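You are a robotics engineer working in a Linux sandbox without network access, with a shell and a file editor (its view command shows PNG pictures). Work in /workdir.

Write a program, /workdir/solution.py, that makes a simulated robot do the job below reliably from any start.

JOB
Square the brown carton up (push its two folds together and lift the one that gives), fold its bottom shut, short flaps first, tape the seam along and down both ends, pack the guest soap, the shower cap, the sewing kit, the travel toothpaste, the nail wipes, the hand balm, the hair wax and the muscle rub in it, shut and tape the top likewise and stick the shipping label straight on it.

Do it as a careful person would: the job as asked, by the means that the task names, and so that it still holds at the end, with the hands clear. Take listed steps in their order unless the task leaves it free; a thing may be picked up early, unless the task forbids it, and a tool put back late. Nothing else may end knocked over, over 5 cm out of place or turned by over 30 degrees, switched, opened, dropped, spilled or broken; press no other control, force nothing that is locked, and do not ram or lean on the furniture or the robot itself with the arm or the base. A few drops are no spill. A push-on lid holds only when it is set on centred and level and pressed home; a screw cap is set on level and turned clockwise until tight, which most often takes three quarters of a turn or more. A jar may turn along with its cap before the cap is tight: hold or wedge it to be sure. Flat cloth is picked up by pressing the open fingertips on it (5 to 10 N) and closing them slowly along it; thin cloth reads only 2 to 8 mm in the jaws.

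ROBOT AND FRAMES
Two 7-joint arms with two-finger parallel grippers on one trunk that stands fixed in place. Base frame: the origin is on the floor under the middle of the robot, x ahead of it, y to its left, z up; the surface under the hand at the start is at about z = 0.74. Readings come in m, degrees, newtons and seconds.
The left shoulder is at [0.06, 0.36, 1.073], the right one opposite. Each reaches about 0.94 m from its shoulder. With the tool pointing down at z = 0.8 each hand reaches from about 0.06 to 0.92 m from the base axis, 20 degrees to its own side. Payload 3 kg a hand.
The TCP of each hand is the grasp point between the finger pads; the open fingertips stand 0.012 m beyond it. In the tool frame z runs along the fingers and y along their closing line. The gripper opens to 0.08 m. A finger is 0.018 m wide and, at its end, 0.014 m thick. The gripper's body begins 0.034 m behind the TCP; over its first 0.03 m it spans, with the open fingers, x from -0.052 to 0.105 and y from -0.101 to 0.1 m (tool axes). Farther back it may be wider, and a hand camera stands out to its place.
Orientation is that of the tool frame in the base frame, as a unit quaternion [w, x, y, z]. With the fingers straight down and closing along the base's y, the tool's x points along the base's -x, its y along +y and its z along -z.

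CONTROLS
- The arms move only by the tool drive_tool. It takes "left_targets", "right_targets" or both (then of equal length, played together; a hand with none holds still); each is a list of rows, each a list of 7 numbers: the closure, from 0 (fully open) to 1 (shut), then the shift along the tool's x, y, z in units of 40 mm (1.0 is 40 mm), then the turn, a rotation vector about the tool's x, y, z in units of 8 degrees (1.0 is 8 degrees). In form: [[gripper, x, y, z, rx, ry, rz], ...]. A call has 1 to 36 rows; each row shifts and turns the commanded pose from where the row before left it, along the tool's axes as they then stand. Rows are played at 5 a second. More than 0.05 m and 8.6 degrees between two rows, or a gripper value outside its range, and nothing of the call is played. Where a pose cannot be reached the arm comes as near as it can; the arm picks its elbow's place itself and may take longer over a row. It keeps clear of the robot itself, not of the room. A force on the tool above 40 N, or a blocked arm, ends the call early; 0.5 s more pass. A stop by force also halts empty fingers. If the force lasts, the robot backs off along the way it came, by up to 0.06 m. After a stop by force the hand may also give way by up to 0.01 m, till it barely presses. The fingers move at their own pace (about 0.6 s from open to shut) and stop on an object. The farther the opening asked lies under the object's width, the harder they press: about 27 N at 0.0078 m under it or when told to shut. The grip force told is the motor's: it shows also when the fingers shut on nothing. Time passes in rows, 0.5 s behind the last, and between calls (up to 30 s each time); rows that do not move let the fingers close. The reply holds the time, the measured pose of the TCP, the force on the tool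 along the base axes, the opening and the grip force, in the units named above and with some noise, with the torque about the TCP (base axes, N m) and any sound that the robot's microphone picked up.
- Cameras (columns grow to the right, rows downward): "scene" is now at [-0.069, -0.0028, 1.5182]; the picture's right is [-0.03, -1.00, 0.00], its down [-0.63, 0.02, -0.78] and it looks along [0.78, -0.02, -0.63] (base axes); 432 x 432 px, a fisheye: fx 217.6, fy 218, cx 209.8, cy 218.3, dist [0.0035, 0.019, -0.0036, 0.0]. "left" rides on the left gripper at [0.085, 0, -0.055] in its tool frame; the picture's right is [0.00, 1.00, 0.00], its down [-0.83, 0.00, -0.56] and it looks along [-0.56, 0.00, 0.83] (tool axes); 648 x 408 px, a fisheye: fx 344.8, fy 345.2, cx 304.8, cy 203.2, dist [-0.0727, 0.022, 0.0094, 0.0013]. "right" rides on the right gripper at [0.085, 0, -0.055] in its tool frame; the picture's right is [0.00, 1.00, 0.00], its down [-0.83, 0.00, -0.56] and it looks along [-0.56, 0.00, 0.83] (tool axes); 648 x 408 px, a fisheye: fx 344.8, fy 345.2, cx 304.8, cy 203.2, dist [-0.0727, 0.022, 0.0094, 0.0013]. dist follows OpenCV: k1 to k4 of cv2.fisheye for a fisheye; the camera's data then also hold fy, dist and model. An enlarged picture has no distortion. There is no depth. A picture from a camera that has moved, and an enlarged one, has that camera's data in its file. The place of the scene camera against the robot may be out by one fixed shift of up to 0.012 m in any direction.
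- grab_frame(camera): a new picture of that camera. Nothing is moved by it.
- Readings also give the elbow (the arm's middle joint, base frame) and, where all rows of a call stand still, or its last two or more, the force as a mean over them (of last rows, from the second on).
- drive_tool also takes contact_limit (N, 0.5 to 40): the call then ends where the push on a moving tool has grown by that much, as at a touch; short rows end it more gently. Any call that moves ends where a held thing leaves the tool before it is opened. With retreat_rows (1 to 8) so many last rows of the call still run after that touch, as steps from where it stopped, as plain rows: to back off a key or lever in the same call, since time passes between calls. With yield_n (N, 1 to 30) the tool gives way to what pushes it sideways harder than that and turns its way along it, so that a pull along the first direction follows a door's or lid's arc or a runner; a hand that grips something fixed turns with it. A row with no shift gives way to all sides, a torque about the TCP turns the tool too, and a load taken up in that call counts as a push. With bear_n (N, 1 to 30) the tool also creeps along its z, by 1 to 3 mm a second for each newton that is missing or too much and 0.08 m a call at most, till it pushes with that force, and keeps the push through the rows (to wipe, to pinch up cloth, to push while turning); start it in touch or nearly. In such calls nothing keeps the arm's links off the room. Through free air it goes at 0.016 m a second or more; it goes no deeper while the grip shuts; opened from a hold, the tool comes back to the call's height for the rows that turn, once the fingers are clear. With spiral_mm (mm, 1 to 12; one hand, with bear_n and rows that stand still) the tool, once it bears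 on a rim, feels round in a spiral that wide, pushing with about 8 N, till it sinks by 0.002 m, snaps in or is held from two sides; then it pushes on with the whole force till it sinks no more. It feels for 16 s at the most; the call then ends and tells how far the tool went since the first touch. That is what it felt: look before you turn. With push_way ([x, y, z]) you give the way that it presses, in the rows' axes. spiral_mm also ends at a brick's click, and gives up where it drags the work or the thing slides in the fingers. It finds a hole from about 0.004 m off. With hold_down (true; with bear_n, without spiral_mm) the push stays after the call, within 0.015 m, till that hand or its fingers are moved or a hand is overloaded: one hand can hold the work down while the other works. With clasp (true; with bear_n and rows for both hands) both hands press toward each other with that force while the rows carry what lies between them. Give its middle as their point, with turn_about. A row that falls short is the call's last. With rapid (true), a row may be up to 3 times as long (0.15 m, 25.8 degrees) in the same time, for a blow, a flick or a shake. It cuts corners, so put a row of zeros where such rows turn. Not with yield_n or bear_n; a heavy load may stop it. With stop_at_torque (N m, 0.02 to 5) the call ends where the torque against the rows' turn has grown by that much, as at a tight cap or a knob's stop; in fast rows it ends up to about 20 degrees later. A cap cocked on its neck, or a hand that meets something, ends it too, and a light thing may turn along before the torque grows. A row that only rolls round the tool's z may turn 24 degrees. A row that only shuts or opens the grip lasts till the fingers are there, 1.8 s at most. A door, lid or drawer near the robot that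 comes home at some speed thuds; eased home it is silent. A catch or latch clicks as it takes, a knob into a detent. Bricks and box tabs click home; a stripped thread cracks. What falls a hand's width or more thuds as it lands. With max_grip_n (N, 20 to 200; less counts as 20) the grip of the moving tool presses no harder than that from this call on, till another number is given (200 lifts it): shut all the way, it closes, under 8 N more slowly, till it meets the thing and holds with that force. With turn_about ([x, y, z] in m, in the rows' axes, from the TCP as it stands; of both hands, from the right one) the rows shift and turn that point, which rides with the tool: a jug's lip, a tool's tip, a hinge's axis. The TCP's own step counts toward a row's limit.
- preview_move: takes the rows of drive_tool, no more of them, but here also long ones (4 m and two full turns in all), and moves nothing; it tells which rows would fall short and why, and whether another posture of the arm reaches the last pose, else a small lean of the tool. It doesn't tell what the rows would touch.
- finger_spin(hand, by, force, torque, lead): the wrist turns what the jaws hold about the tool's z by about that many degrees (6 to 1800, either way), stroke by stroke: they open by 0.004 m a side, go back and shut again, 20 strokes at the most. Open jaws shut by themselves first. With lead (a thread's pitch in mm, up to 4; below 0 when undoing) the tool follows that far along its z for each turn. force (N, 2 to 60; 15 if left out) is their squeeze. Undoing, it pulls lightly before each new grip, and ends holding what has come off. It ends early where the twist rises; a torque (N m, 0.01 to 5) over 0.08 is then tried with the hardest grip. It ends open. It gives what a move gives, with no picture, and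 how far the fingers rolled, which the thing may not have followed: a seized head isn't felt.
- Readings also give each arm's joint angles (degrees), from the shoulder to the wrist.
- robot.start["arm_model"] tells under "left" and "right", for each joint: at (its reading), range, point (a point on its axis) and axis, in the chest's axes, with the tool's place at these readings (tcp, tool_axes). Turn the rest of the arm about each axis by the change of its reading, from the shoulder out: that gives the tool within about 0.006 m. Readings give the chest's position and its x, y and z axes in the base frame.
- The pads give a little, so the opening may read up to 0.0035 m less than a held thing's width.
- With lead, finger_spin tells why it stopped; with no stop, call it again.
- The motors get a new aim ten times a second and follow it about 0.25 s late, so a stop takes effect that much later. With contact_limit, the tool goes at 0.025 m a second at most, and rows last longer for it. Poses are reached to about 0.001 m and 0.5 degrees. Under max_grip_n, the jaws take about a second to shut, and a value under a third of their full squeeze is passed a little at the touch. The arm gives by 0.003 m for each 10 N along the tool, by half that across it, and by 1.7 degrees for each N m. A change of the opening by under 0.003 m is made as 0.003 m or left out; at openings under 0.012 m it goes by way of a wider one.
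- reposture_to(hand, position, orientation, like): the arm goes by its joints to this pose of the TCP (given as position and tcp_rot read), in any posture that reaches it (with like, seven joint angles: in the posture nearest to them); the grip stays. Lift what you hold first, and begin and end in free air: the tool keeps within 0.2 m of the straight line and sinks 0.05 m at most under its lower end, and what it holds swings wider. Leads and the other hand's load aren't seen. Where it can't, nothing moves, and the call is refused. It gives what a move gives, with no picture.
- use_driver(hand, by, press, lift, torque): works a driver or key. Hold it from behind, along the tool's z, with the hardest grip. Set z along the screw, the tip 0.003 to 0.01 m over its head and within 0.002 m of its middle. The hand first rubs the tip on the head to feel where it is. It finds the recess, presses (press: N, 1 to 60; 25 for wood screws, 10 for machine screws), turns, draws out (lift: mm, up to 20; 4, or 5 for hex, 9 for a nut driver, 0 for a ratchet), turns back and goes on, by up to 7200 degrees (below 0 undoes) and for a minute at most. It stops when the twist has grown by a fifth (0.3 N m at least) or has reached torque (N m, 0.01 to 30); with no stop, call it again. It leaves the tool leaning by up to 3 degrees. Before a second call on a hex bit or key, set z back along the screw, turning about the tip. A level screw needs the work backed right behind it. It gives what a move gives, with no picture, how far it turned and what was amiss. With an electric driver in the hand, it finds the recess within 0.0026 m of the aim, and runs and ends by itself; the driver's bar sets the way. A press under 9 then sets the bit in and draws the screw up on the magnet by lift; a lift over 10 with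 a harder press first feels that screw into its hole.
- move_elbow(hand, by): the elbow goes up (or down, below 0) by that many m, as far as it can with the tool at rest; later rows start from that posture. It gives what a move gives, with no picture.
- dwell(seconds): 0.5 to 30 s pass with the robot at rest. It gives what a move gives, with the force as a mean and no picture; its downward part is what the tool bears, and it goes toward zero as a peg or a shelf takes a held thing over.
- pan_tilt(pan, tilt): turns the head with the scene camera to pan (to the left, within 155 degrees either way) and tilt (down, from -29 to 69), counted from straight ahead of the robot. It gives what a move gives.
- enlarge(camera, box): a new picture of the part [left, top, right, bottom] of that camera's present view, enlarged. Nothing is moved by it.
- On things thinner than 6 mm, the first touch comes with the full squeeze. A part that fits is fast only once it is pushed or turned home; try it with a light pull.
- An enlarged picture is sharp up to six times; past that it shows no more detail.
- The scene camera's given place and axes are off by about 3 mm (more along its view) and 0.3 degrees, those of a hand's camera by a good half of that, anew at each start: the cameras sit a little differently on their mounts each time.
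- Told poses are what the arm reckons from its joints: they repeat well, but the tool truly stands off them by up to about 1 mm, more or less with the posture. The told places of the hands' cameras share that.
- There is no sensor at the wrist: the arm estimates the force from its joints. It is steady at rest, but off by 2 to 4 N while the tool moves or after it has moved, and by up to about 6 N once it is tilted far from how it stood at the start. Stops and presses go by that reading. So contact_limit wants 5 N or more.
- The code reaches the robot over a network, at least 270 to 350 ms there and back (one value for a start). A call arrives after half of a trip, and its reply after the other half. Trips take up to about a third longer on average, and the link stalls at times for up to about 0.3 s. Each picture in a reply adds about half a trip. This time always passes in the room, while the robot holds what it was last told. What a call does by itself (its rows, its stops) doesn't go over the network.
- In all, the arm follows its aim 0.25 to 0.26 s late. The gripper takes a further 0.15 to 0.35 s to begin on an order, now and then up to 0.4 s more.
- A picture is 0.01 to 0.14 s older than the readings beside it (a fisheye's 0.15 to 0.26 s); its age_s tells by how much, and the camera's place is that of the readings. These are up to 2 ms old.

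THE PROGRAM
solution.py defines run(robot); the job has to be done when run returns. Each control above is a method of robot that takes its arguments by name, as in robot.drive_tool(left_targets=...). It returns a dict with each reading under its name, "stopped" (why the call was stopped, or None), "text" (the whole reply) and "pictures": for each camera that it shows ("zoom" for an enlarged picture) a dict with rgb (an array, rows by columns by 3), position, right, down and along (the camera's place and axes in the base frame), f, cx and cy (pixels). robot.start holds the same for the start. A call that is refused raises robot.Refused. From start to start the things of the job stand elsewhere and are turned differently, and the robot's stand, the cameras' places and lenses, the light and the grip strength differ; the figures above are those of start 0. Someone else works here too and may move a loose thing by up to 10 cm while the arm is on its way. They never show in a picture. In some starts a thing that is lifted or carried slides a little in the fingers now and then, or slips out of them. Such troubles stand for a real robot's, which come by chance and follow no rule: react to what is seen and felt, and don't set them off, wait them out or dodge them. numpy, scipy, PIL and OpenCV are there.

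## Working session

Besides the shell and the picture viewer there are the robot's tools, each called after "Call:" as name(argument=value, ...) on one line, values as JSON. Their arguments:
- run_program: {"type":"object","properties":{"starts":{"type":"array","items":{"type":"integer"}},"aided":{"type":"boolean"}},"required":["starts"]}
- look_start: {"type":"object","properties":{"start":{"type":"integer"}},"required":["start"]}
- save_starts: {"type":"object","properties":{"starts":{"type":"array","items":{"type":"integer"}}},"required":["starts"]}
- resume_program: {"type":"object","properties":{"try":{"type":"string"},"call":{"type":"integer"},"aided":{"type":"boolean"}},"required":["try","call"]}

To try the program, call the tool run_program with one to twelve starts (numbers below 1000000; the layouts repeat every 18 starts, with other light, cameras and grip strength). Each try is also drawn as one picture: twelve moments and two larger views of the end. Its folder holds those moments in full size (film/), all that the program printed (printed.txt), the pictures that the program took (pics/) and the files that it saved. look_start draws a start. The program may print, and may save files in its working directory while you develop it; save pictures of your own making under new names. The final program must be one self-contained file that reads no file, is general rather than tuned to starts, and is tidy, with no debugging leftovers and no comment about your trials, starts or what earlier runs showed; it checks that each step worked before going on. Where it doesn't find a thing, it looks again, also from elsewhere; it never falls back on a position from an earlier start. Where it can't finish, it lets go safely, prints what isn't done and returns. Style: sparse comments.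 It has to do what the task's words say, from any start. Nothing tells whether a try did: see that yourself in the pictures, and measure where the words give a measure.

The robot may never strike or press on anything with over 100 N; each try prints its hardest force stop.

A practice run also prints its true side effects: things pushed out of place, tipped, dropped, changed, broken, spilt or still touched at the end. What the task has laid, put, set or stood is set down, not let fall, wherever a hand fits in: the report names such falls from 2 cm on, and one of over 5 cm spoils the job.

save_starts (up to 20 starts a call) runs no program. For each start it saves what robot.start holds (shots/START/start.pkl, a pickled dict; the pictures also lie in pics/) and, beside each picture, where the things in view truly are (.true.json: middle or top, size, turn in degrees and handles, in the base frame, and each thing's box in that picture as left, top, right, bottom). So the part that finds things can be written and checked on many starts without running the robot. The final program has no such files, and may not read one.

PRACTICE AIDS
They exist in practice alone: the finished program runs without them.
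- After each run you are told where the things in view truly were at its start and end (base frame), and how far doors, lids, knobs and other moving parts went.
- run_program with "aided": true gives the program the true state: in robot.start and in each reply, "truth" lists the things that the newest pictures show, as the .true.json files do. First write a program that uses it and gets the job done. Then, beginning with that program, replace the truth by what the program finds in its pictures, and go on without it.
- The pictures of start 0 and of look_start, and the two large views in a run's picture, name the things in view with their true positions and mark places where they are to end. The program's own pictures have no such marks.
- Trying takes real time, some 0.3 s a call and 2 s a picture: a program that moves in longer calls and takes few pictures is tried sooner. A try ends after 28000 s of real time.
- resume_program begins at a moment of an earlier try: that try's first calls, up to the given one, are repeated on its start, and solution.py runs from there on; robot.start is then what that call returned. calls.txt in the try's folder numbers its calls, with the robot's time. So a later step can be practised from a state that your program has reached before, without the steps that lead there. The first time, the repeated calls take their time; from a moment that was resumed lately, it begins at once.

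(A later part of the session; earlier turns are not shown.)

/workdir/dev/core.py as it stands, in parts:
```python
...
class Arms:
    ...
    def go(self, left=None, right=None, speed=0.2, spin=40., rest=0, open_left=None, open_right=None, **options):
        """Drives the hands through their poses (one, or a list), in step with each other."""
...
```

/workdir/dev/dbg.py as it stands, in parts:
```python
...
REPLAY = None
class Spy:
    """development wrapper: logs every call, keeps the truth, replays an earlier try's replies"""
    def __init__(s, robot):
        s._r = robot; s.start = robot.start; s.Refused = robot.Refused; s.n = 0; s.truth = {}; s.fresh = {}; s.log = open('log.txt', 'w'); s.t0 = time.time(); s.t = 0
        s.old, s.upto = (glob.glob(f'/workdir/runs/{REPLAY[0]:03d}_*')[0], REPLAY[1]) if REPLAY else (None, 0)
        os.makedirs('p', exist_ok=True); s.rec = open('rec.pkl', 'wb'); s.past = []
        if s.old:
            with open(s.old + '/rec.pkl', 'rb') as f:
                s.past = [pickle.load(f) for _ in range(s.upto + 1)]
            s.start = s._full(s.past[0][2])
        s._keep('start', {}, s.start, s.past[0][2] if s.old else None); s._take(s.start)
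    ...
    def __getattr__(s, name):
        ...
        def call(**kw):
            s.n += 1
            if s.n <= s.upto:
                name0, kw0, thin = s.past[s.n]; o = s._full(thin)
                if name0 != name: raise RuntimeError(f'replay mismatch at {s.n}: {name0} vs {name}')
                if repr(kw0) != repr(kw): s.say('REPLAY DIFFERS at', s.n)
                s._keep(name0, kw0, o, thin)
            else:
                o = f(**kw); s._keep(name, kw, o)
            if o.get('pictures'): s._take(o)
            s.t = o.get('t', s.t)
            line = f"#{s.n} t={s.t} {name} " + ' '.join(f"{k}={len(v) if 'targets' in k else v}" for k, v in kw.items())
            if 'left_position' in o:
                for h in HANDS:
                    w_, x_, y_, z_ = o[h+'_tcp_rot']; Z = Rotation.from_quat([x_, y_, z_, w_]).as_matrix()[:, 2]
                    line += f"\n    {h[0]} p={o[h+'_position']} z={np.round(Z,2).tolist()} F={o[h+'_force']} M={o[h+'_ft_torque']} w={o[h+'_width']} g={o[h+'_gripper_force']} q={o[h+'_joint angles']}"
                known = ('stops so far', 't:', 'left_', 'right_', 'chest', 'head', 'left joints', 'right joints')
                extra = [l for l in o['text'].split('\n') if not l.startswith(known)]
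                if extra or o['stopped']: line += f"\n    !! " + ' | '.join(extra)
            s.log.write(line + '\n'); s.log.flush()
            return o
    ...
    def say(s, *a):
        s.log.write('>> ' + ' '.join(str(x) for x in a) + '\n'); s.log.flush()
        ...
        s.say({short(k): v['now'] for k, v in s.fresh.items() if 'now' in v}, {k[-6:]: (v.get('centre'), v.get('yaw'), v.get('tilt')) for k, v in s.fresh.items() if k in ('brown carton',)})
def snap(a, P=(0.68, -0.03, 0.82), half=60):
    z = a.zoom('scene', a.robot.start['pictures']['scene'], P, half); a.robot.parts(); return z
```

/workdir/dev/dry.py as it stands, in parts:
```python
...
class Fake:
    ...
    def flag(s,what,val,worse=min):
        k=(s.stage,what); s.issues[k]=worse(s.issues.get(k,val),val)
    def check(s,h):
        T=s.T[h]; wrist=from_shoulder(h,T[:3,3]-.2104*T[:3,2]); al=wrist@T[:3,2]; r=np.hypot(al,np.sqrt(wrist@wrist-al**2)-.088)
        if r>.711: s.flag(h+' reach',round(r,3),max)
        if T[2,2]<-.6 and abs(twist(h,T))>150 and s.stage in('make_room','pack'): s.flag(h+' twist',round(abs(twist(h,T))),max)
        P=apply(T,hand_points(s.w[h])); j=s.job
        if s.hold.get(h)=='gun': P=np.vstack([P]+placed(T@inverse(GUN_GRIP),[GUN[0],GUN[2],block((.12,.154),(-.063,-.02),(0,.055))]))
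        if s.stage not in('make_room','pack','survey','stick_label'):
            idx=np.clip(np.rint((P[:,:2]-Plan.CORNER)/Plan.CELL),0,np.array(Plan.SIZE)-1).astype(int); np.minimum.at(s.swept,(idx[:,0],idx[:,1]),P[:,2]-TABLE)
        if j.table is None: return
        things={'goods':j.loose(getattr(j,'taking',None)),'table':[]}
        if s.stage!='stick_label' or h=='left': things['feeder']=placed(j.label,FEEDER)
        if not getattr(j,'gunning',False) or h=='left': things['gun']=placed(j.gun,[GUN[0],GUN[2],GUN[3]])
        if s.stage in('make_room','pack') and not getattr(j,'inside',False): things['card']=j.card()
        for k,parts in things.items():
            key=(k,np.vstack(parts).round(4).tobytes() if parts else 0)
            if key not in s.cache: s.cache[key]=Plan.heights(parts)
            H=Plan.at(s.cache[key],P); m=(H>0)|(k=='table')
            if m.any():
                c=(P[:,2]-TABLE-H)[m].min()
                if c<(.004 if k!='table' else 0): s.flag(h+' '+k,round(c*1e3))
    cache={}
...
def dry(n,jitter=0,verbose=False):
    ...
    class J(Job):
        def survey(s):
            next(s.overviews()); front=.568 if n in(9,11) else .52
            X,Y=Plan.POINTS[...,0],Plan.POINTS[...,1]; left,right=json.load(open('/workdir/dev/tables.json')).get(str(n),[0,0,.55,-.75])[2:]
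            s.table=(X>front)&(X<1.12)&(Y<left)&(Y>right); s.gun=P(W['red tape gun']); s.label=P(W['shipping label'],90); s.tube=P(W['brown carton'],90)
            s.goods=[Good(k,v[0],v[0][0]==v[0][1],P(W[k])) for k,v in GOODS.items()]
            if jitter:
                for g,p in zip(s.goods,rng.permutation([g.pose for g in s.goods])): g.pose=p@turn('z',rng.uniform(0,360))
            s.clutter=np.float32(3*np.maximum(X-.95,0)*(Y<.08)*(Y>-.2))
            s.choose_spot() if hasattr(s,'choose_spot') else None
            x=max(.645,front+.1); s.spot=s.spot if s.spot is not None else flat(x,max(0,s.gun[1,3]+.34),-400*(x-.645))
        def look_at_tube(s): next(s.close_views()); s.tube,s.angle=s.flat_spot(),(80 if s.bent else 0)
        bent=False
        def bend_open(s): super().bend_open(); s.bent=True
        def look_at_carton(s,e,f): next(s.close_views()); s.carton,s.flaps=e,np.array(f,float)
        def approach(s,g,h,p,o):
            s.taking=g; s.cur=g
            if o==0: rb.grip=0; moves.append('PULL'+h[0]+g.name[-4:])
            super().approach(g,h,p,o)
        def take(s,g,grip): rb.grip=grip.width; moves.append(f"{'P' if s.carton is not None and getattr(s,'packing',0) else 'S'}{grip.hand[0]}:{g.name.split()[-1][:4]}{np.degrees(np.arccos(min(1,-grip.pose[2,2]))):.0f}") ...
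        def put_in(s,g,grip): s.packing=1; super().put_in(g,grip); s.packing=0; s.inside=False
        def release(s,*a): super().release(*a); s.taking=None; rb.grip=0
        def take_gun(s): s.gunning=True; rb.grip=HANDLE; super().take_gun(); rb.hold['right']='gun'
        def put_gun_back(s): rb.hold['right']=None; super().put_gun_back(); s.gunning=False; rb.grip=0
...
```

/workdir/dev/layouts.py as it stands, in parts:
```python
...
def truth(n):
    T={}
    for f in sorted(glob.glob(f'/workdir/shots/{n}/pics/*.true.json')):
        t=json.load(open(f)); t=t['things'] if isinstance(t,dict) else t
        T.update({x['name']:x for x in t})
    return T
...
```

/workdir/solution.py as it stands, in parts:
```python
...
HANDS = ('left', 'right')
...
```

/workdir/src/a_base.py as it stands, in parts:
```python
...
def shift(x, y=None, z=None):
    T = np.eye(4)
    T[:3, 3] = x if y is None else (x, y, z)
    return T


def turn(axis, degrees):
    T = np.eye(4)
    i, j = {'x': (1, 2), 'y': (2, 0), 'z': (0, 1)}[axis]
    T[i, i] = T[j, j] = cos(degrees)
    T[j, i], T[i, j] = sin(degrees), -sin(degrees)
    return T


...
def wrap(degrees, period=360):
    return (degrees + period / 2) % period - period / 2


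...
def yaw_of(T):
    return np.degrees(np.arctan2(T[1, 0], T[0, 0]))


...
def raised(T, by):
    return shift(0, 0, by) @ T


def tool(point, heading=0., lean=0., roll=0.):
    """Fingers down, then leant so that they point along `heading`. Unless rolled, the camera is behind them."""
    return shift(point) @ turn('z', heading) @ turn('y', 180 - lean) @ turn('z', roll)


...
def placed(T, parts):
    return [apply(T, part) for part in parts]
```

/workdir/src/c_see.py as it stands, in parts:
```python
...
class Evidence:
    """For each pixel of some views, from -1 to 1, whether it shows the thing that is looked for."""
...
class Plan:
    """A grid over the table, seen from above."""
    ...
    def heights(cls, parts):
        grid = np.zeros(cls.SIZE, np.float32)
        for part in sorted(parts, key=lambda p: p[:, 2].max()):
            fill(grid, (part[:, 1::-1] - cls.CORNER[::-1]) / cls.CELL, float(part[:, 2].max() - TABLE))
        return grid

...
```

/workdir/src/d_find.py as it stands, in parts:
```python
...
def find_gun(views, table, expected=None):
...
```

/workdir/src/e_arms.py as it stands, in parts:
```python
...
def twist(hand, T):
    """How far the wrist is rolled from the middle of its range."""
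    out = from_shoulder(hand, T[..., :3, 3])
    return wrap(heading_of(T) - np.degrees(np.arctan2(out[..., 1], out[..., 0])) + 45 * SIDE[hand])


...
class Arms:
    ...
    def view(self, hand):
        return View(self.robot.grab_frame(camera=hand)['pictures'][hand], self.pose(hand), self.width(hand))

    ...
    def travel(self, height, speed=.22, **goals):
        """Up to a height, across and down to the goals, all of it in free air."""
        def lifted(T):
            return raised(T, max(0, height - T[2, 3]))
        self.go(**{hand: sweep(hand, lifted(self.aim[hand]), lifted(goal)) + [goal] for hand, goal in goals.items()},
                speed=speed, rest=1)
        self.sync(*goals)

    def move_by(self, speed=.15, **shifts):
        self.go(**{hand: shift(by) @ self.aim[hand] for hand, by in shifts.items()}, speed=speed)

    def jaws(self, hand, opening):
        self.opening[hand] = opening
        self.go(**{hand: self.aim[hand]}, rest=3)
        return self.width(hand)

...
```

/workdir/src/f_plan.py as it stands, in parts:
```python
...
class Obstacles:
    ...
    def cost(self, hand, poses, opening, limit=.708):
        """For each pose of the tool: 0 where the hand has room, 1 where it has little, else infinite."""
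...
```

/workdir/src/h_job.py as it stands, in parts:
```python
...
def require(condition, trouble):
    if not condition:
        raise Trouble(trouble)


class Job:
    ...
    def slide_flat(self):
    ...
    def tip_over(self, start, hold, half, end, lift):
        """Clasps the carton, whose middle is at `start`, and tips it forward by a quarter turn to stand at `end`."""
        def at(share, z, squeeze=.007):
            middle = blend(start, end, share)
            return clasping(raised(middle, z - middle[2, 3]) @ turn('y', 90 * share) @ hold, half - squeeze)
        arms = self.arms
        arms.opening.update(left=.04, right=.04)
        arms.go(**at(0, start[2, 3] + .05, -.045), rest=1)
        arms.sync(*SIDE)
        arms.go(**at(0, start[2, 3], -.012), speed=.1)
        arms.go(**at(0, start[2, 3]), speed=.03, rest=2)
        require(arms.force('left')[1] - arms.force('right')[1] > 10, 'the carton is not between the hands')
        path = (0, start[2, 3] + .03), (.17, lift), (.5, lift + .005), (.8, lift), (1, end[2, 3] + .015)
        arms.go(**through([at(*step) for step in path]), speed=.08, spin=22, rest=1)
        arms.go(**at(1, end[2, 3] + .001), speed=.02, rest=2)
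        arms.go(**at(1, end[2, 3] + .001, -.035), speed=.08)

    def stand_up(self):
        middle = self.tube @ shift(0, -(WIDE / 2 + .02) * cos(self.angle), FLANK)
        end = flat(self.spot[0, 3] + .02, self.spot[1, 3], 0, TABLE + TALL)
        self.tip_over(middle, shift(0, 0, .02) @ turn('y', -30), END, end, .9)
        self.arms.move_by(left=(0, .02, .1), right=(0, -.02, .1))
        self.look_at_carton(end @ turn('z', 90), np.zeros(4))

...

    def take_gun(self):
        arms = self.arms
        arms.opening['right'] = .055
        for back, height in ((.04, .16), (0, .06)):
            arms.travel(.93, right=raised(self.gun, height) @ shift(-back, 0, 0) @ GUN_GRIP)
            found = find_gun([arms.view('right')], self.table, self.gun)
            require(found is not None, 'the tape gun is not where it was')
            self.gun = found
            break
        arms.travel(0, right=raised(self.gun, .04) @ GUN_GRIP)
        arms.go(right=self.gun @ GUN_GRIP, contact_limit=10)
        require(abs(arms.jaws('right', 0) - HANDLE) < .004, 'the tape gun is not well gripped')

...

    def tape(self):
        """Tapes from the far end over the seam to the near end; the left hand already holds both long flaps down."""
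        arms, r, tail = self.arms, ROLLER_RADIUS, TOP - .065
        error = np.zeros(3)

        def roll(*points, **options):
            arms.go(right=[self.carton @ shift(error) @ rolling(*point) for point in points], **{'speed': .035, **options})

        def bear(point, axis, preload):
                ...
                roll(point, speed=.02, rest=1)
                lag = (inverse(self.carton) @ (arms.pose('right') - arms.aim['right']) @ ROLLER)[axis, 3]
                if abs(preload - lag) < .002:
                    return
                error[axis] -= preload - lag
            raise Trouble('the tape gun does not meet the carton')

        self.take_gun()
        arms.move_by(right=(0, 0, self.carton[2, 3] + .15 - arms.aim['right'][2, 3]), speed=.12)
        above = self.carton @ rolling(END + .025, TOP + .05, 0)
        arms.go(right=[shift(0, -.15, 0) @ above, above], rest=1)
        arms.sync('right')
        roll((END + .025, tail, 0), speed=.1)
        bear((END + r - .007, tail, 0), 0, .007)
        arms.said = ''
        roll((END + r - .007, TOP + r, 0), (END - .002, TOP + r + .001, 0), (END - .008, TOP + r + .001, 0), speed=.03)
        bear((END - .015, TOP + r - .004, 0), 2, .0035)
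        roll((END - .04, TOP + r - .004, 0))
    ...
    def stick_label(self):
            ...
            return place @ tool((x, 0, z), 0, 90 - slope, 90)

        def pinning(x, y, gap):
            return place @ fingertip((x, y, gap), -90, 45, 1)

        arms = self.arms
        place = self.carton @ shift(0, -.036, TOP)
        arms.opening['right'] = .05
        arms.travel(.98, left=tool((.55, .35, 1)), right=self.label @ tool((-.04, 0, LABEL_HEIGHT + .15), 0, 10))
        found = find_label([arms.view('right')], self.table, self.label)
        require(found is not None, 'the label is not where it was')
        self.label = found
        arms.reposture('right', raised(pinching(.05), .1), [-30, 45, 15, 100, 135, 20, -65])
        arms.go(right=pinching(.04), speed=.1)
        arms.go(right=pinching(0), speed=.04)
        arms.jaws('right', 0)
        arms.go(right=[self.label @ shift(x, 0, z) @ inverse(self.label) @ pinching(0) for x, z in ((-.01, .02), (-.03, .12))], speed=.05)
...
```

View /tmp/a.png

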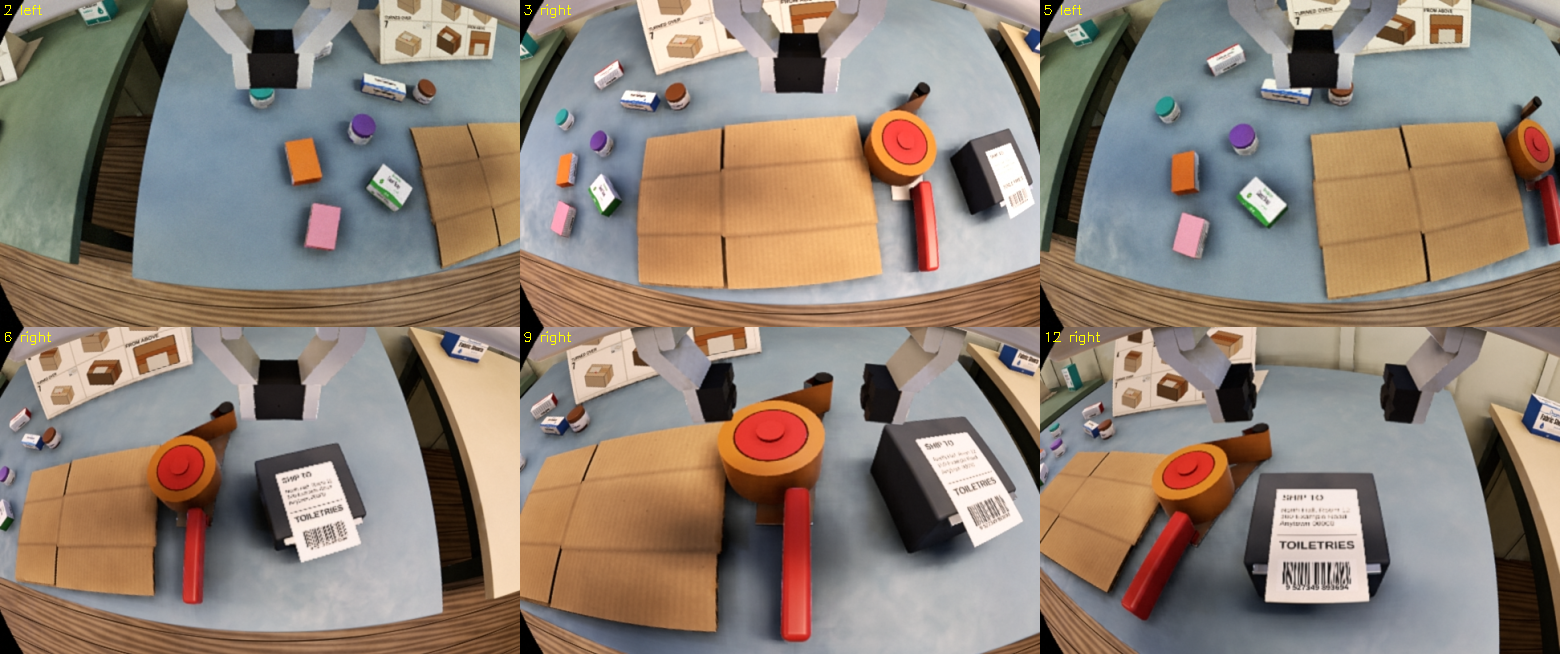

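```bash
cd /workdir; python3 - <<'E'
p='/workdir/src/h_job.py'; s=open(p).read()
i=s.index("    def take_gun(self):"); j=s.index("    def tape(self):")
s=s[:i]+'''    def gun_grip(self):
        """The grip on the gun's handle, tilted no more than it takes to keep the hand off the label's feeder."""
        feeder = Obstacles(Plan.heights(placed(self.label, FEEDER)))
        tilts = np.arange(0, 15, 2)
        poses = np.array([self.gun @ GUN_GRIP @ turn('x', tilt) for tilt in tilts])
        best = np.isfinite(feeder.cost('right', poses, .055)).argmax()
        return poses[best], tilts[best]

    def take_gun(self):
        arms = self.arms
        arms.opening['right'] = .055
        arms.travel(.93, right=self.gun @ shift(-.04, 0, .16) @ GUN_GRIP)
        found = find_gun([arms.view('right')], self.table, self.gun)
        require(found is not None, 'the tape gun is not where it was')
        self.gun = found
        grip, _ = self.gun_grip()
        arms.travel(0, right=raised(grip, .04))
        arms.go(right=grip, contact_limit=12)
        require(abs(arms.jaws('right', 0) - HANDLE) < .005, 'the tape gun is not well gripped')

    def over_gun(self):
        return shift(.66, self.gun[1, 3], max(.97, self.carton[2, 3] + .15)) @ tool((0, 0, 0))

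    def put_gun_back(self):
        arms = self.arms
        grip, tilt = self.gun_grip()
        home = raised(grip, .001 + .08 * sin(tilt))
        arms.go(right=[shift(0, -.14, .06) @ arms.aim['right'], self.over_gun()])
        arms.travel(.88, right=raised(home, .03))
        arms.go(right=home, speed=.03, rest=1)
        arms.jaws('right', .06)
        arms.move_by(right=(0, 0, .15))

'''+s[j:]
s=s.replace("""        arms.move_by(right=(0, 0, self.carton[2, 3] + .15 - arms.aim['right'][2, 3]), speed=.12)
""","""        arms.go(right=[raised(arms.aim['right'], .1), self.over_gun()], speed=.15)
""")
s=s.replace("tool((-.04, 0, LABEL_HEIGHT + .15), 0, 10)","tool((-.05, 0, LABEL_HEIGHT + .14), 0, 14)")
open(p,'w').write(s)
p='/workdir/dev/dry.py'; s=open(p).read()
s=s.replace("if c<(.004 if k!='table' else 0): s.flag(h+' '+k,round(c*1e3))","if c<(.003 if k!='table' else 0) and not getattr(j,'sliding',0): s.flag(h+' '+k,(round(c*1e3),*P[m][(P[:,2]-H)[m].argmin()].round(3).tolist()))")
s=s.replace("        bent=False","        def slide_flat(s): s.sliding=1; super().slide_flat(); s.sliding=0\n        bent=False").replace("abs(twist(h,T))>150","abs(twist(h,T))>165").replace("if r>.711","if r>.7125")
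open(p,'w').write(s)
E
cd dev; python3 dry.py 1 4 9 12 14 16 2>&1 | cut -c1-400 | sed -E 's/P.:[a-z]*0 //g'
```

```text
1 ok t=758 calls=301 cpu=8 Sl:wax0 Sl:rub0 Sl:balm0 Sl:wipe0 Sl:soap0 Sl:toot30 Sr:kit45 Sl:cap40 {'make_room right card': (3, 0.827, -0.061, 0.752), 'stand_up left goods': (-4, 0.567, 0.257, 0.772)}
4 ok t=678 calls=265 cpu=6 Sl:rub0 Sl:wax0 Sl:kit0 Sl:toot30 {}
9 ok t=764 calls=298 cpu=6 Sl:soap0 Sl:kit0 Sl:rub10 Sl:cap40 Sl:wipe25 PULLraste Sr:toot25 {'stand_up left goods': (-6, 0.742, 0.266, 0.77)}
12 ok t=699 calls=277 cpu=7 Sl:rub0 Sl:soap0 Sl:toot0 Sl:wax0 Sr:kit40 Pl:cap25 {}
14 ok t=742 calls=294 cpu=9 Sl:cap0 Sl:soap0 Sl:balm0 Sl:wax25 PULLlaste Sl:toot5 PULLlipes Sl:wipe30 {}
16 ok t=691 calls=273 cpu=7 Sl:wax0 Sl:soap0 Sl:balm0 Sl:kit40 Sl:toot45 {}
```

```bash
cd /workdir; python3 - <<'E'
p='/workdir/src/h_job.py'; s=open(p).read()
s=s.replace("-(WIDE / 2 + .02) * cos(self.angle)","-(WIDE / 2 + .028) * cos(self.angle)").replace("shift(0, 0, .02) @ turn('y', -30)","shift(0, 0, .028) @ turn('y', -30)").replace("end[2, 3] + .001, -.035), speed=.08)","end[2, 3] + .001, -.02), speed=.08)")
open(p,'w').write(s)
p='/workdir/dev/dbg.py'; s=open(p).read()
s=s.replace("(glob.glob(f'/workdir/runs/{REPLAY[0]:03d}_*')[0], REPLAY[1])","(glob.glob(f'/workdir/runs/{REPLAY[0]}*')[0], REPLAY[1])").replace("for h in HANDS:","for h in ('left', 'right'):")
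s=s[:s.index('def snap')]
open(p,'w').write(s)
E
cat > dev/trace.py <<'E'
import traceback
_Job, _run, _explains = Job, run, Evidence.explains
STOP_AFTER = None
def _e(P, t, dy=0, per=360):
    if P is None or t is None: return 'none'
    c = t.get('centre') or t['top']
    return f"({(P[0,3]-c[0])*1e3:.1f} {(P[1,3]-c[1])*1e3:.1f} {wrap(yaw_of(P)-t['yaw']-dy,per):.1f})"
class Stop(BaseException): pass
def _wrap(name, after=None):
    f = getattr(_Job, name)
    def g(s, *a, **k):
        r = s.arms.robot
        if after is None: r.say('==', name, *[x.name for x in a if hasattr(x, 'name')], f't={r.t}')
        try: out = f(s, *a, **k)
        except Trouble as e:
            if not getattr(e, 'told', 0): r.say('TROUBLE in', name, e); e.told = 1
            raise
        if after: after(s, r, *a)
        if name == STOP_AFTER: raise Stop
        return out
    g.__name__ = name; g.__doc__ = f.__doc__; setattr(_Job, name, g)
def _goods(s, r, *a): r.say('goods', ' '.join(g.name[-4:] + _e(g.pose, r.truth.get(g.name), 0, .01 if g.round else 180) for g in s.goods))
def _survey(s, r): r.say('survey gun', _e(s.gun, r.truth.get('red tape gun')), 'label', _e(s.label, r.truth.get('shipping label'), 90), 'flat', _e(s.tube, r.truth.get('brown carton'), 90), round(s.angle), 'spot', s.spot[:2, 3])
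def _tube(s, r): r.say('tube', s.tube[:2, 3], round(yaw_of(s.tube), 1), _e(s.tube, r.fresh.get('brown carton'), 90), round(s.angle), 'true', [v['now'] for k, v in r.fresh.items() if k.endswith(('left wall', 'right wall'))])
def _carton(s, r, *a):
    t = r.truth.get('brown carton'); e = ''
    if t:
        b = r.truth.get('brown carton back wall'); c = (np.array(t['centre']) + b['centre']) / 2 if b else t['centre']
        e = _e(s.carton, dict(centre=list(c), yaw=t['yaw']), 0, 180) + f" z={c[2]:.3f}"
    end = 'top' if s.height == TOP else 'bottom'
    r.say('carton', s.carton[:2, 3], round(yaw_of(s.carton), 1), e, s.flaps.round(), 'true', {k.split()[2][0]: round(v['now']) for k, v in r.fresh.items() if k.endswith(end + ' flap')})
def _approach(s, r, g, h, p, o): r.say('at', g.name, h, 'lean', round(np.degrees(np.arccos(min(1, -p[2, 2])))), _e(g.pose, r.truth.get(g.name), 0, .01 if g.round else 180))
def _gun(s, r): r.say('gun', _e(s.gun, r.fresh.get('red tape gun')))
for _n, _a in dict(see_goods=_goods, survey=_survey, look_at_tube=_tube, look_at_carton=_carton, approach=_approach, take_gun=_gun).items(): _wrap(_n, _a)
for _n in 'make_room slide_flat bend_open stand_up fold_short_bottom straighten fold_long_bottom shut_bottom turn_over splay pack put_in fold_short_top shut_top tape stick_label'.split(): _wrap(_n)
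def run(robot):
    r = Spy(robot)
    def explains(s, parts):
        ok = _explains(s, parts)
        if min(s.debug) < .7: r.say('explains', np.round(s.debug, 2), ok)
        return ok
    Evidence.explains = explains
    try: _run(r)
    except Stop: pass
    except Exception: r.say('CRASH', traceback.format_exc()[-700:])
    r.say('END t=', r.t)
E
cat > dev/build.sh <<'E'
#!/bin/bash
# build.sh [final | stop_after_method|- [run call]]
cd /workdir
if [ "$1" = final ]; then cat src/*.py > solution.py; else
cat src/*.py dev/dbg.py dev/trace.py > solution.py
if [ -n "$1" ] && [ "$1" != - ]; then sed -i "s/^STOP_AFTER = None/STOP_AFTER = '$1'/" solution.py; fi
if [ -n "$2" ]; then sed -i "s/^REPLAY = None/REPLAY = ('$2', $3)/" solution.py; fi; fi
python3 -m py_compile solution.py
E
cat > dev/notes.sh <<'E'
#!/bin/bash
# notes.sh run-prefix [grep pattern] : the traced remarks of runs
for d in /workdir/runs/$1*; do echo "--- $(basename $d)"; awk '/^#/{n=$1} /^>>/{sub(/^>> /,""); print n,$0} /^    !!/{if ($0 !~ /!! heard: (rip|snap|, )*$/) print n,substr($0,5,230)} /^(Traceback|  File|    [a-z]{3}|[A-Z])/{print}' $d/log.txt | grep -E "${2:-.}" | sed "s/'//g"; done
E
chmod +x dev/*.sh; dev/build.sh
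```

```text
(no output)
```

Call:
run_program(starts=[36,50], aided=true)

```text
start 36: the program ran to its end; ended at 127 s after 56 calls; force stops 0; side effects: none; picture: runs/049_start36/film.png
truly, at the start (base frame, m): brown carton middle [0.705, -0.065, 0.742], turned -90.0 degrees; guest soap middle [0.743, 0.089, 0.753], turned -78.0 degrees; brown carton inside top [0.66, -0.065, 0.818], turned -90.0 degrees; shower cap middle [0.892, 0.056, 0.752], turned -82.0 degrees; sewing kit middle [0.665, 0.206, 0.751], turned -174.0 degrees; travel toothpaste middle [0.646, 0.279, 0.753], turned -151.0 degrees; nail wipes middle [0.892, 0.207, 0.755], turned -92.0 degrees; hand balm middle [0.542, 0.24, 0.758], turned 175.0 degrees; hair wax middle [0.739, 0.333, 0.758], turned 73.0 degrees; muscle rub middle [0.878, -0.027, 0.758], turned 172.0 degrees; shipping label middle [0.795, -0.555, 0.815], turned -90.0 degrees; brown carton back bottom flap middle [0.616, -0.215, 0.751], turned to 0.0 degrees (shut 90.0, open 0.0); brown carton back wall middle [0.705, -0.215, 0.751], turned to 178.0 degrees (shut 90.0, open 0.0); brown carton front bottom flap middle [0.616, -0.065, 0.742], turned to 0.0 degrees (shut 90.0, open 0.0); red tape gun middle [0.719, -0.421, 0.769], turned 2.0 degrees; brown carton left bottom flap middle [0.62, -0.03, 0.748], turned to 0.0 degrees (shut 90.0, open 0.0)
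truly, at the end (base frame, m): guest soap middle [0.813, 0.362, 0.753], turned -60.0 degrees; brown carton inside top [0.66, -0.065, 0.818], turned -90.0 degrees; shower cap middle [0.892, 0.056, 0.752], turned -82.0 degrees; sewing kit middle [0.801, 0.262, 0.751], turned 179.0 degrees; travel toothpaste middle [0.676, 0.374, 0.753], turned -150.0 degrees; nail wipes middle [0.892, 0.207, 0.755], turned -92.0 degrees; hand balm middle [0.588, 0.324, 0.758], turned -158.0 degrees; hair wax middle [0.739, 0.333, 0.758], turned 73.0 degrees; muscle rub middle [0.673, -0.574, 0.758], turned 128.0 degrees; shipping label middle [0.795, -0.555, 0.815], turned -90.0 degrees; brown carton left top flap middle [0.79, -0.03, 0.748], turned to 0.0 degrees (shut 90.0, open 0.0); brown carton front top flap middle [0.794, -0.065, 0.742], turned to 0.0 degrees (shut 90.0, open 0.0); brown carton left wall middle [0.705, -0.03, 0.748], turned to 2.0 degrees (shut 90.0, open 0.0); brown carton left bottom flap middle [0.62, -0.03, 0.748], turned to 0.0 degrees (shut 90.0, open 0.0); red tape gun middle [0.719, -0.421, 0.769], turned 2.0 degrees; brown carton front bottom flap middle [0.616, -0.065, 0.742], turned to 0.0 degrees (shut 90.0, open 0.0)
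truly, parts that move: brown carton back bottom flap turns from 90 (shut) to 0 (open) degrees: 0 at the start, 0 to 0 on the way, 0 at the end; brown carton back wall turns from 90 (shut) to 0 (open) degrees: 178 at the start, 178 to 178 on the way, 178 at the end; brown carton front bottom flap turns from 90 (shut) to 0 (open) degrees: 0 at the start, 0 to 0 on the way, 0 at the end; brown carton left bottom flap turns from 90 (shut) to 0 (open) degrees: 0 at the start, 0 to 0 on the way, 0 at the end; brown carton back top flap turns from 90 (shut) to 0 (open) degrees: 0 at the start, 0 to 0 on the way, 0 at the end; brown carton left wall turns from 90 (shut) to 0 (open) degrees: 2 at the start, 2 to 2 on the way, 2 at the end; brown carton left top flap turns from 90 (shut) to 0 (open) degrees: 0 at the start, 0 to 0 on the way, 0 at the end; brown carton right bottom flap turns from 90 (shut) to 0 (open) degrees: -0 at the start, -0 to -0 on the way, -0 at the end

start 50: the program ran to its end; ended at 80 s after 39 calls; force stops 0; side effects: none; picture: runs/049_start50/film.png
truly, at the start (base frame, m): brown carton middle [0.662, -0.034, 0.742], turned -84.0 degrees; guest soap middle [0.663, 0.153, 0.753], turned -131.0 degrees; brown carton inside top [0.618, -0.038, 0.818], turned -84.0 degrees; shower cap middle [0.609, 0.262, 0.752], turned 168.0 degrees; sewing kit middle [0.708, 0.286, 0.751], turned -170.0 degrees; travel toothpaste middle [0.856, 0.126, 0.753], turned -102.0 degrees; nail wipes middle [0.943, 0.252, 0.755], turned 122.0 degrees; hand balm middle [0.762, 0.188, 0.758], turned 153.0 degrees; hair wax middle [0.854, 0.035, 0.758], turned -90.0 degrees; muscle rub middle [0.829, 0.349, 0.758], turned 151.0 degrees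; shipping label middle [0.677, -0.53, 0.815], turned -75.0 degrees; brown carton back bottom flap middle [0.588, -0.192, 0.751], turned to 0.0 degrees (shut 90.0, open 0.0); brown carton front bottom flap middle [0.574, -0.043, 0.742], turned to 0.0 degrees (shut 90.0, open 0.0); brown carton left bottom flap middle [0.574, -0.007, 0.748], turned to 0.0 degrees (shut 90.0, open 0.0); brown carton back wall middle [0.677, -0.183, 0.751], turned to 178.0 degrees (shut 90.0, open 0.0); brown carton left wall middle [0.659, 0.001, 0.748], turned to 2.0 degrees (shut 90.0, open 0.0)
truly, at the end (base frame, m): brown carton middle [0.662, -0.034, 0.742], turned -84.0 degrees; guest soap middle [0.824, 0.246, 0.753], turned -120.0 degrees; brown carton inside top [0.618, -0.038, 0.818], turned -84.0 degrees; shower cap middle [0.603, 0.275, 0.752], turned 180.0 degrees; sewing kit middle [0.708, 0.286, 0.751], turned -170.0 degrees; travel toothpaste middle [0.856, 0.126, 0.753], turned -102.0 degrees; nail wipes middle [0.943, 0.252, 0.755], turned 122.0 degrees; hand balm middle [0.69, 0.359, 0.758], turned 156.0 degrees; hair wax middle [0.854, -0.027, 0.758], turned -93.0 degrees; shipping label middle [0.677, -0.53, 0.815], turned -75.0 degrees; brown carton left top flap middle [0.743, 0.009, 0.748], turned to 0.0 degrees (shut 90.0, open 0.0); brown carton front top flap middle [0.751, -0.025, 0.742], turned to 0.0 degrees (shut 90.0, open 0.0); brown carton left wall middle [0.659, 0.001, 0.748], turned to 2.0 degrees (shut 90.0, open 0.0); brown carton back top flap middle [0.765, -0.175, 0.751], turned to 0.0 degrees (shut 90.0, open 0.0); leaflet middle [1.073, -0.068, 0.873], turned -76.0 degrees; brown carton left bottom flap middle [0.574, -0.007, 0.748],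 turned to 0.0 degrees (shut 90.0, open 0.0)
truly, parts that move: brown carton back bottom flap turns from 90 (shut) to 0 (open) degrees: 0 at the start, 0 to 0 on the way, 0 at the end; brown carton front bottom flap turns from 90 (shut) to 0 (open) degrees: 0 at the start, 0 to 0 on the way, 0 at the end; brown carton left bottom flap turns from 90 (shut) to 0 (open) degrees: 0 at the start, 0 to 0 on the way, 0 at the end; brown carton back wall turns from 90 (shut) to 0 (open) degrees: 178 at the start, 178 to 178 on the way, 178 at the end; brown carton left wall turns from 90 (shut) to 0 (open) degrees: 2 at the start, 2 to 2 on the way, 2 at the end; brown carton back top flap turns from 90 (shut) to 0 (open) degrees: 0 at the start, 0 to 0 on the way, 0 at the end; brown carton left top flap turns from 90 (shut) to 0 (open) degrees: 0 at the start, 0 to 0 on the way, 0 at the end; brown carton front top flap turns from 90 (shut) to 0 (open) degrees: 0 at the start, 0 to 0 on the way, 0 at the end
```

```bash
cd /workdir && ls && wc -l src/*
```

```text
__pycache__
dev
pics
runs
shots
solution.py
src
start0
  128 src/a_base.py
   47 src/b_shapes.py
  165 src/c_see.py
  119 src/d_find.py
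  109 src/e_arms.py
   93 src/f_plan.py
  101 src/g_poses.py
  515 src/h_job.py
    8 src/z_run.py
 1285 total
```

```bash
cd /workdir && cat dev/notes.sh && dev/notes.sh 049 | tail -120
```

```text
#!/bin/bash
# notes.sh run-prefix [grep pattern] : the traced remarks of runs
for d in /workdir/runs/$1*; do echo "--- $(basename $d)"; awk '/^#/{n=$1} /^>>/{sub(/^>> /,""); print n,$0} /^    !!/{if ($0 !~ /!! heard: (rip|snap|, )*$/) print n,substr($0,5,230)} /^(Traceback|  File|    [a-z]{3}|[A-Z])/{print}' $d/log.txt | grep -E "${2:-.}" | sed "s/'//g"; done
--- 049_start36
#6 goods soap(-0.3 -1.8 1.1)  cap(-2.5 -1.0 1.0)  kit(-2.5 -1.0 -0.6) aste(-1.0 -3.0 0.8) ipes(-2.5 -2.0 0.7) balm(-2.0 -2.8 0.0)  wax(-1.5 -2.0 0.0)  rub(-1.0 -0.5 0.0)
#6 survey gun (-0.4 2.1 -0.5) label (-3.0 2.8 0.0) flat (-1.9 -0.3 0.2) 0 spot [0.645 0.   ]
#6 == make_room t=6.1
#11 at hand balm left lean 0 (-2.0 0.0 0.0)
#20 at travel toothpaste left lean 0 (0.0 -1.2 0.2)
#29 at sewing kit left lean 0 (-1.1 -1.5 -0.6)
#38 at guest soap left lean 0 (-1.6 0.4 -0.4)
#48 at muscle rub right lean 40 (2.2 1.3 0.0)
#56 TROUBLE in approach the nail wipes is not where it was
TROUBLE in approach the nail wipes is not where it was
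#56 CRASH .py", line 928, in set_aside
CRASH .py", line 928, in set_aside
    self.take(good, grip)
  File "solution.py", line 898, in take
    self.approach(good, grip.hand, grip.pose, grip.opening)
  File "solution.py", line 1363, in g
    try: out = f(s, *a, **k)
  File "solution.py", line 892, in approach
    require(fit > .6 and distance < .012 and angle < 15, fthe {good.name} is not where it was)
  File "solution.py", line 777, in require
    raise Trouble(trouble)
#56 END t= 126.1
END t= 126.1
--- 049_start50
#6 goods soap(-3.0 -2.5 -0.6)  cap(-3.0 -2.5 0.4)  kit(-3.0 -1.7 0.1) aste(-2.5 -3.3 0.6) ipes(-2.5 -2.5 0.4) balm(-3.5 -2.8 -0.0)  wax(-3.2 -2.8 -0.0)  rub(-3.0 -2.5 -0.0)
#6 survey gun (-0.3 -1.0 -1.0) label (-1.0 -0.3 0.4) flat (-3.3 -3.5 0.0) 0 spot [0.645 0.   ]
#6 == make_room t=5.8
#11 at shower cap left lean 0 (-4.0 -0.5 0.6)
#20 at guest soap left lean 0 (1.0 3.5 -0.2)
#29 at hand balm left lean 0 (-3.4 3.2 -0.0)
#38 at hair wax left lean 25 (-5.2 3.2 -0.0)
#39 TROUBLE in make_room the hair wax is not well gripped
TROUBLE in make_room the hair wax is not well gripped
#39 CRASH     step()
CRASH     step()
  File "solution.py", line 1363, in g
    try: out = f(s, *a, **k)
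  File "solution.py", line 942, in make_room
  File "solution.py", line 928, in set_aside
    self.take(good, grip)
  File "solution.py", line 899, in take
    require(abs(self.arms.jaws(grip.hand, 0) - grip.width) < .005, fthe {good.name} is not well gripped)
  File "solution.py", line 777, in require
    raise Trouble(trouble)
#39 END t= 79.7
END t= 79.7
```

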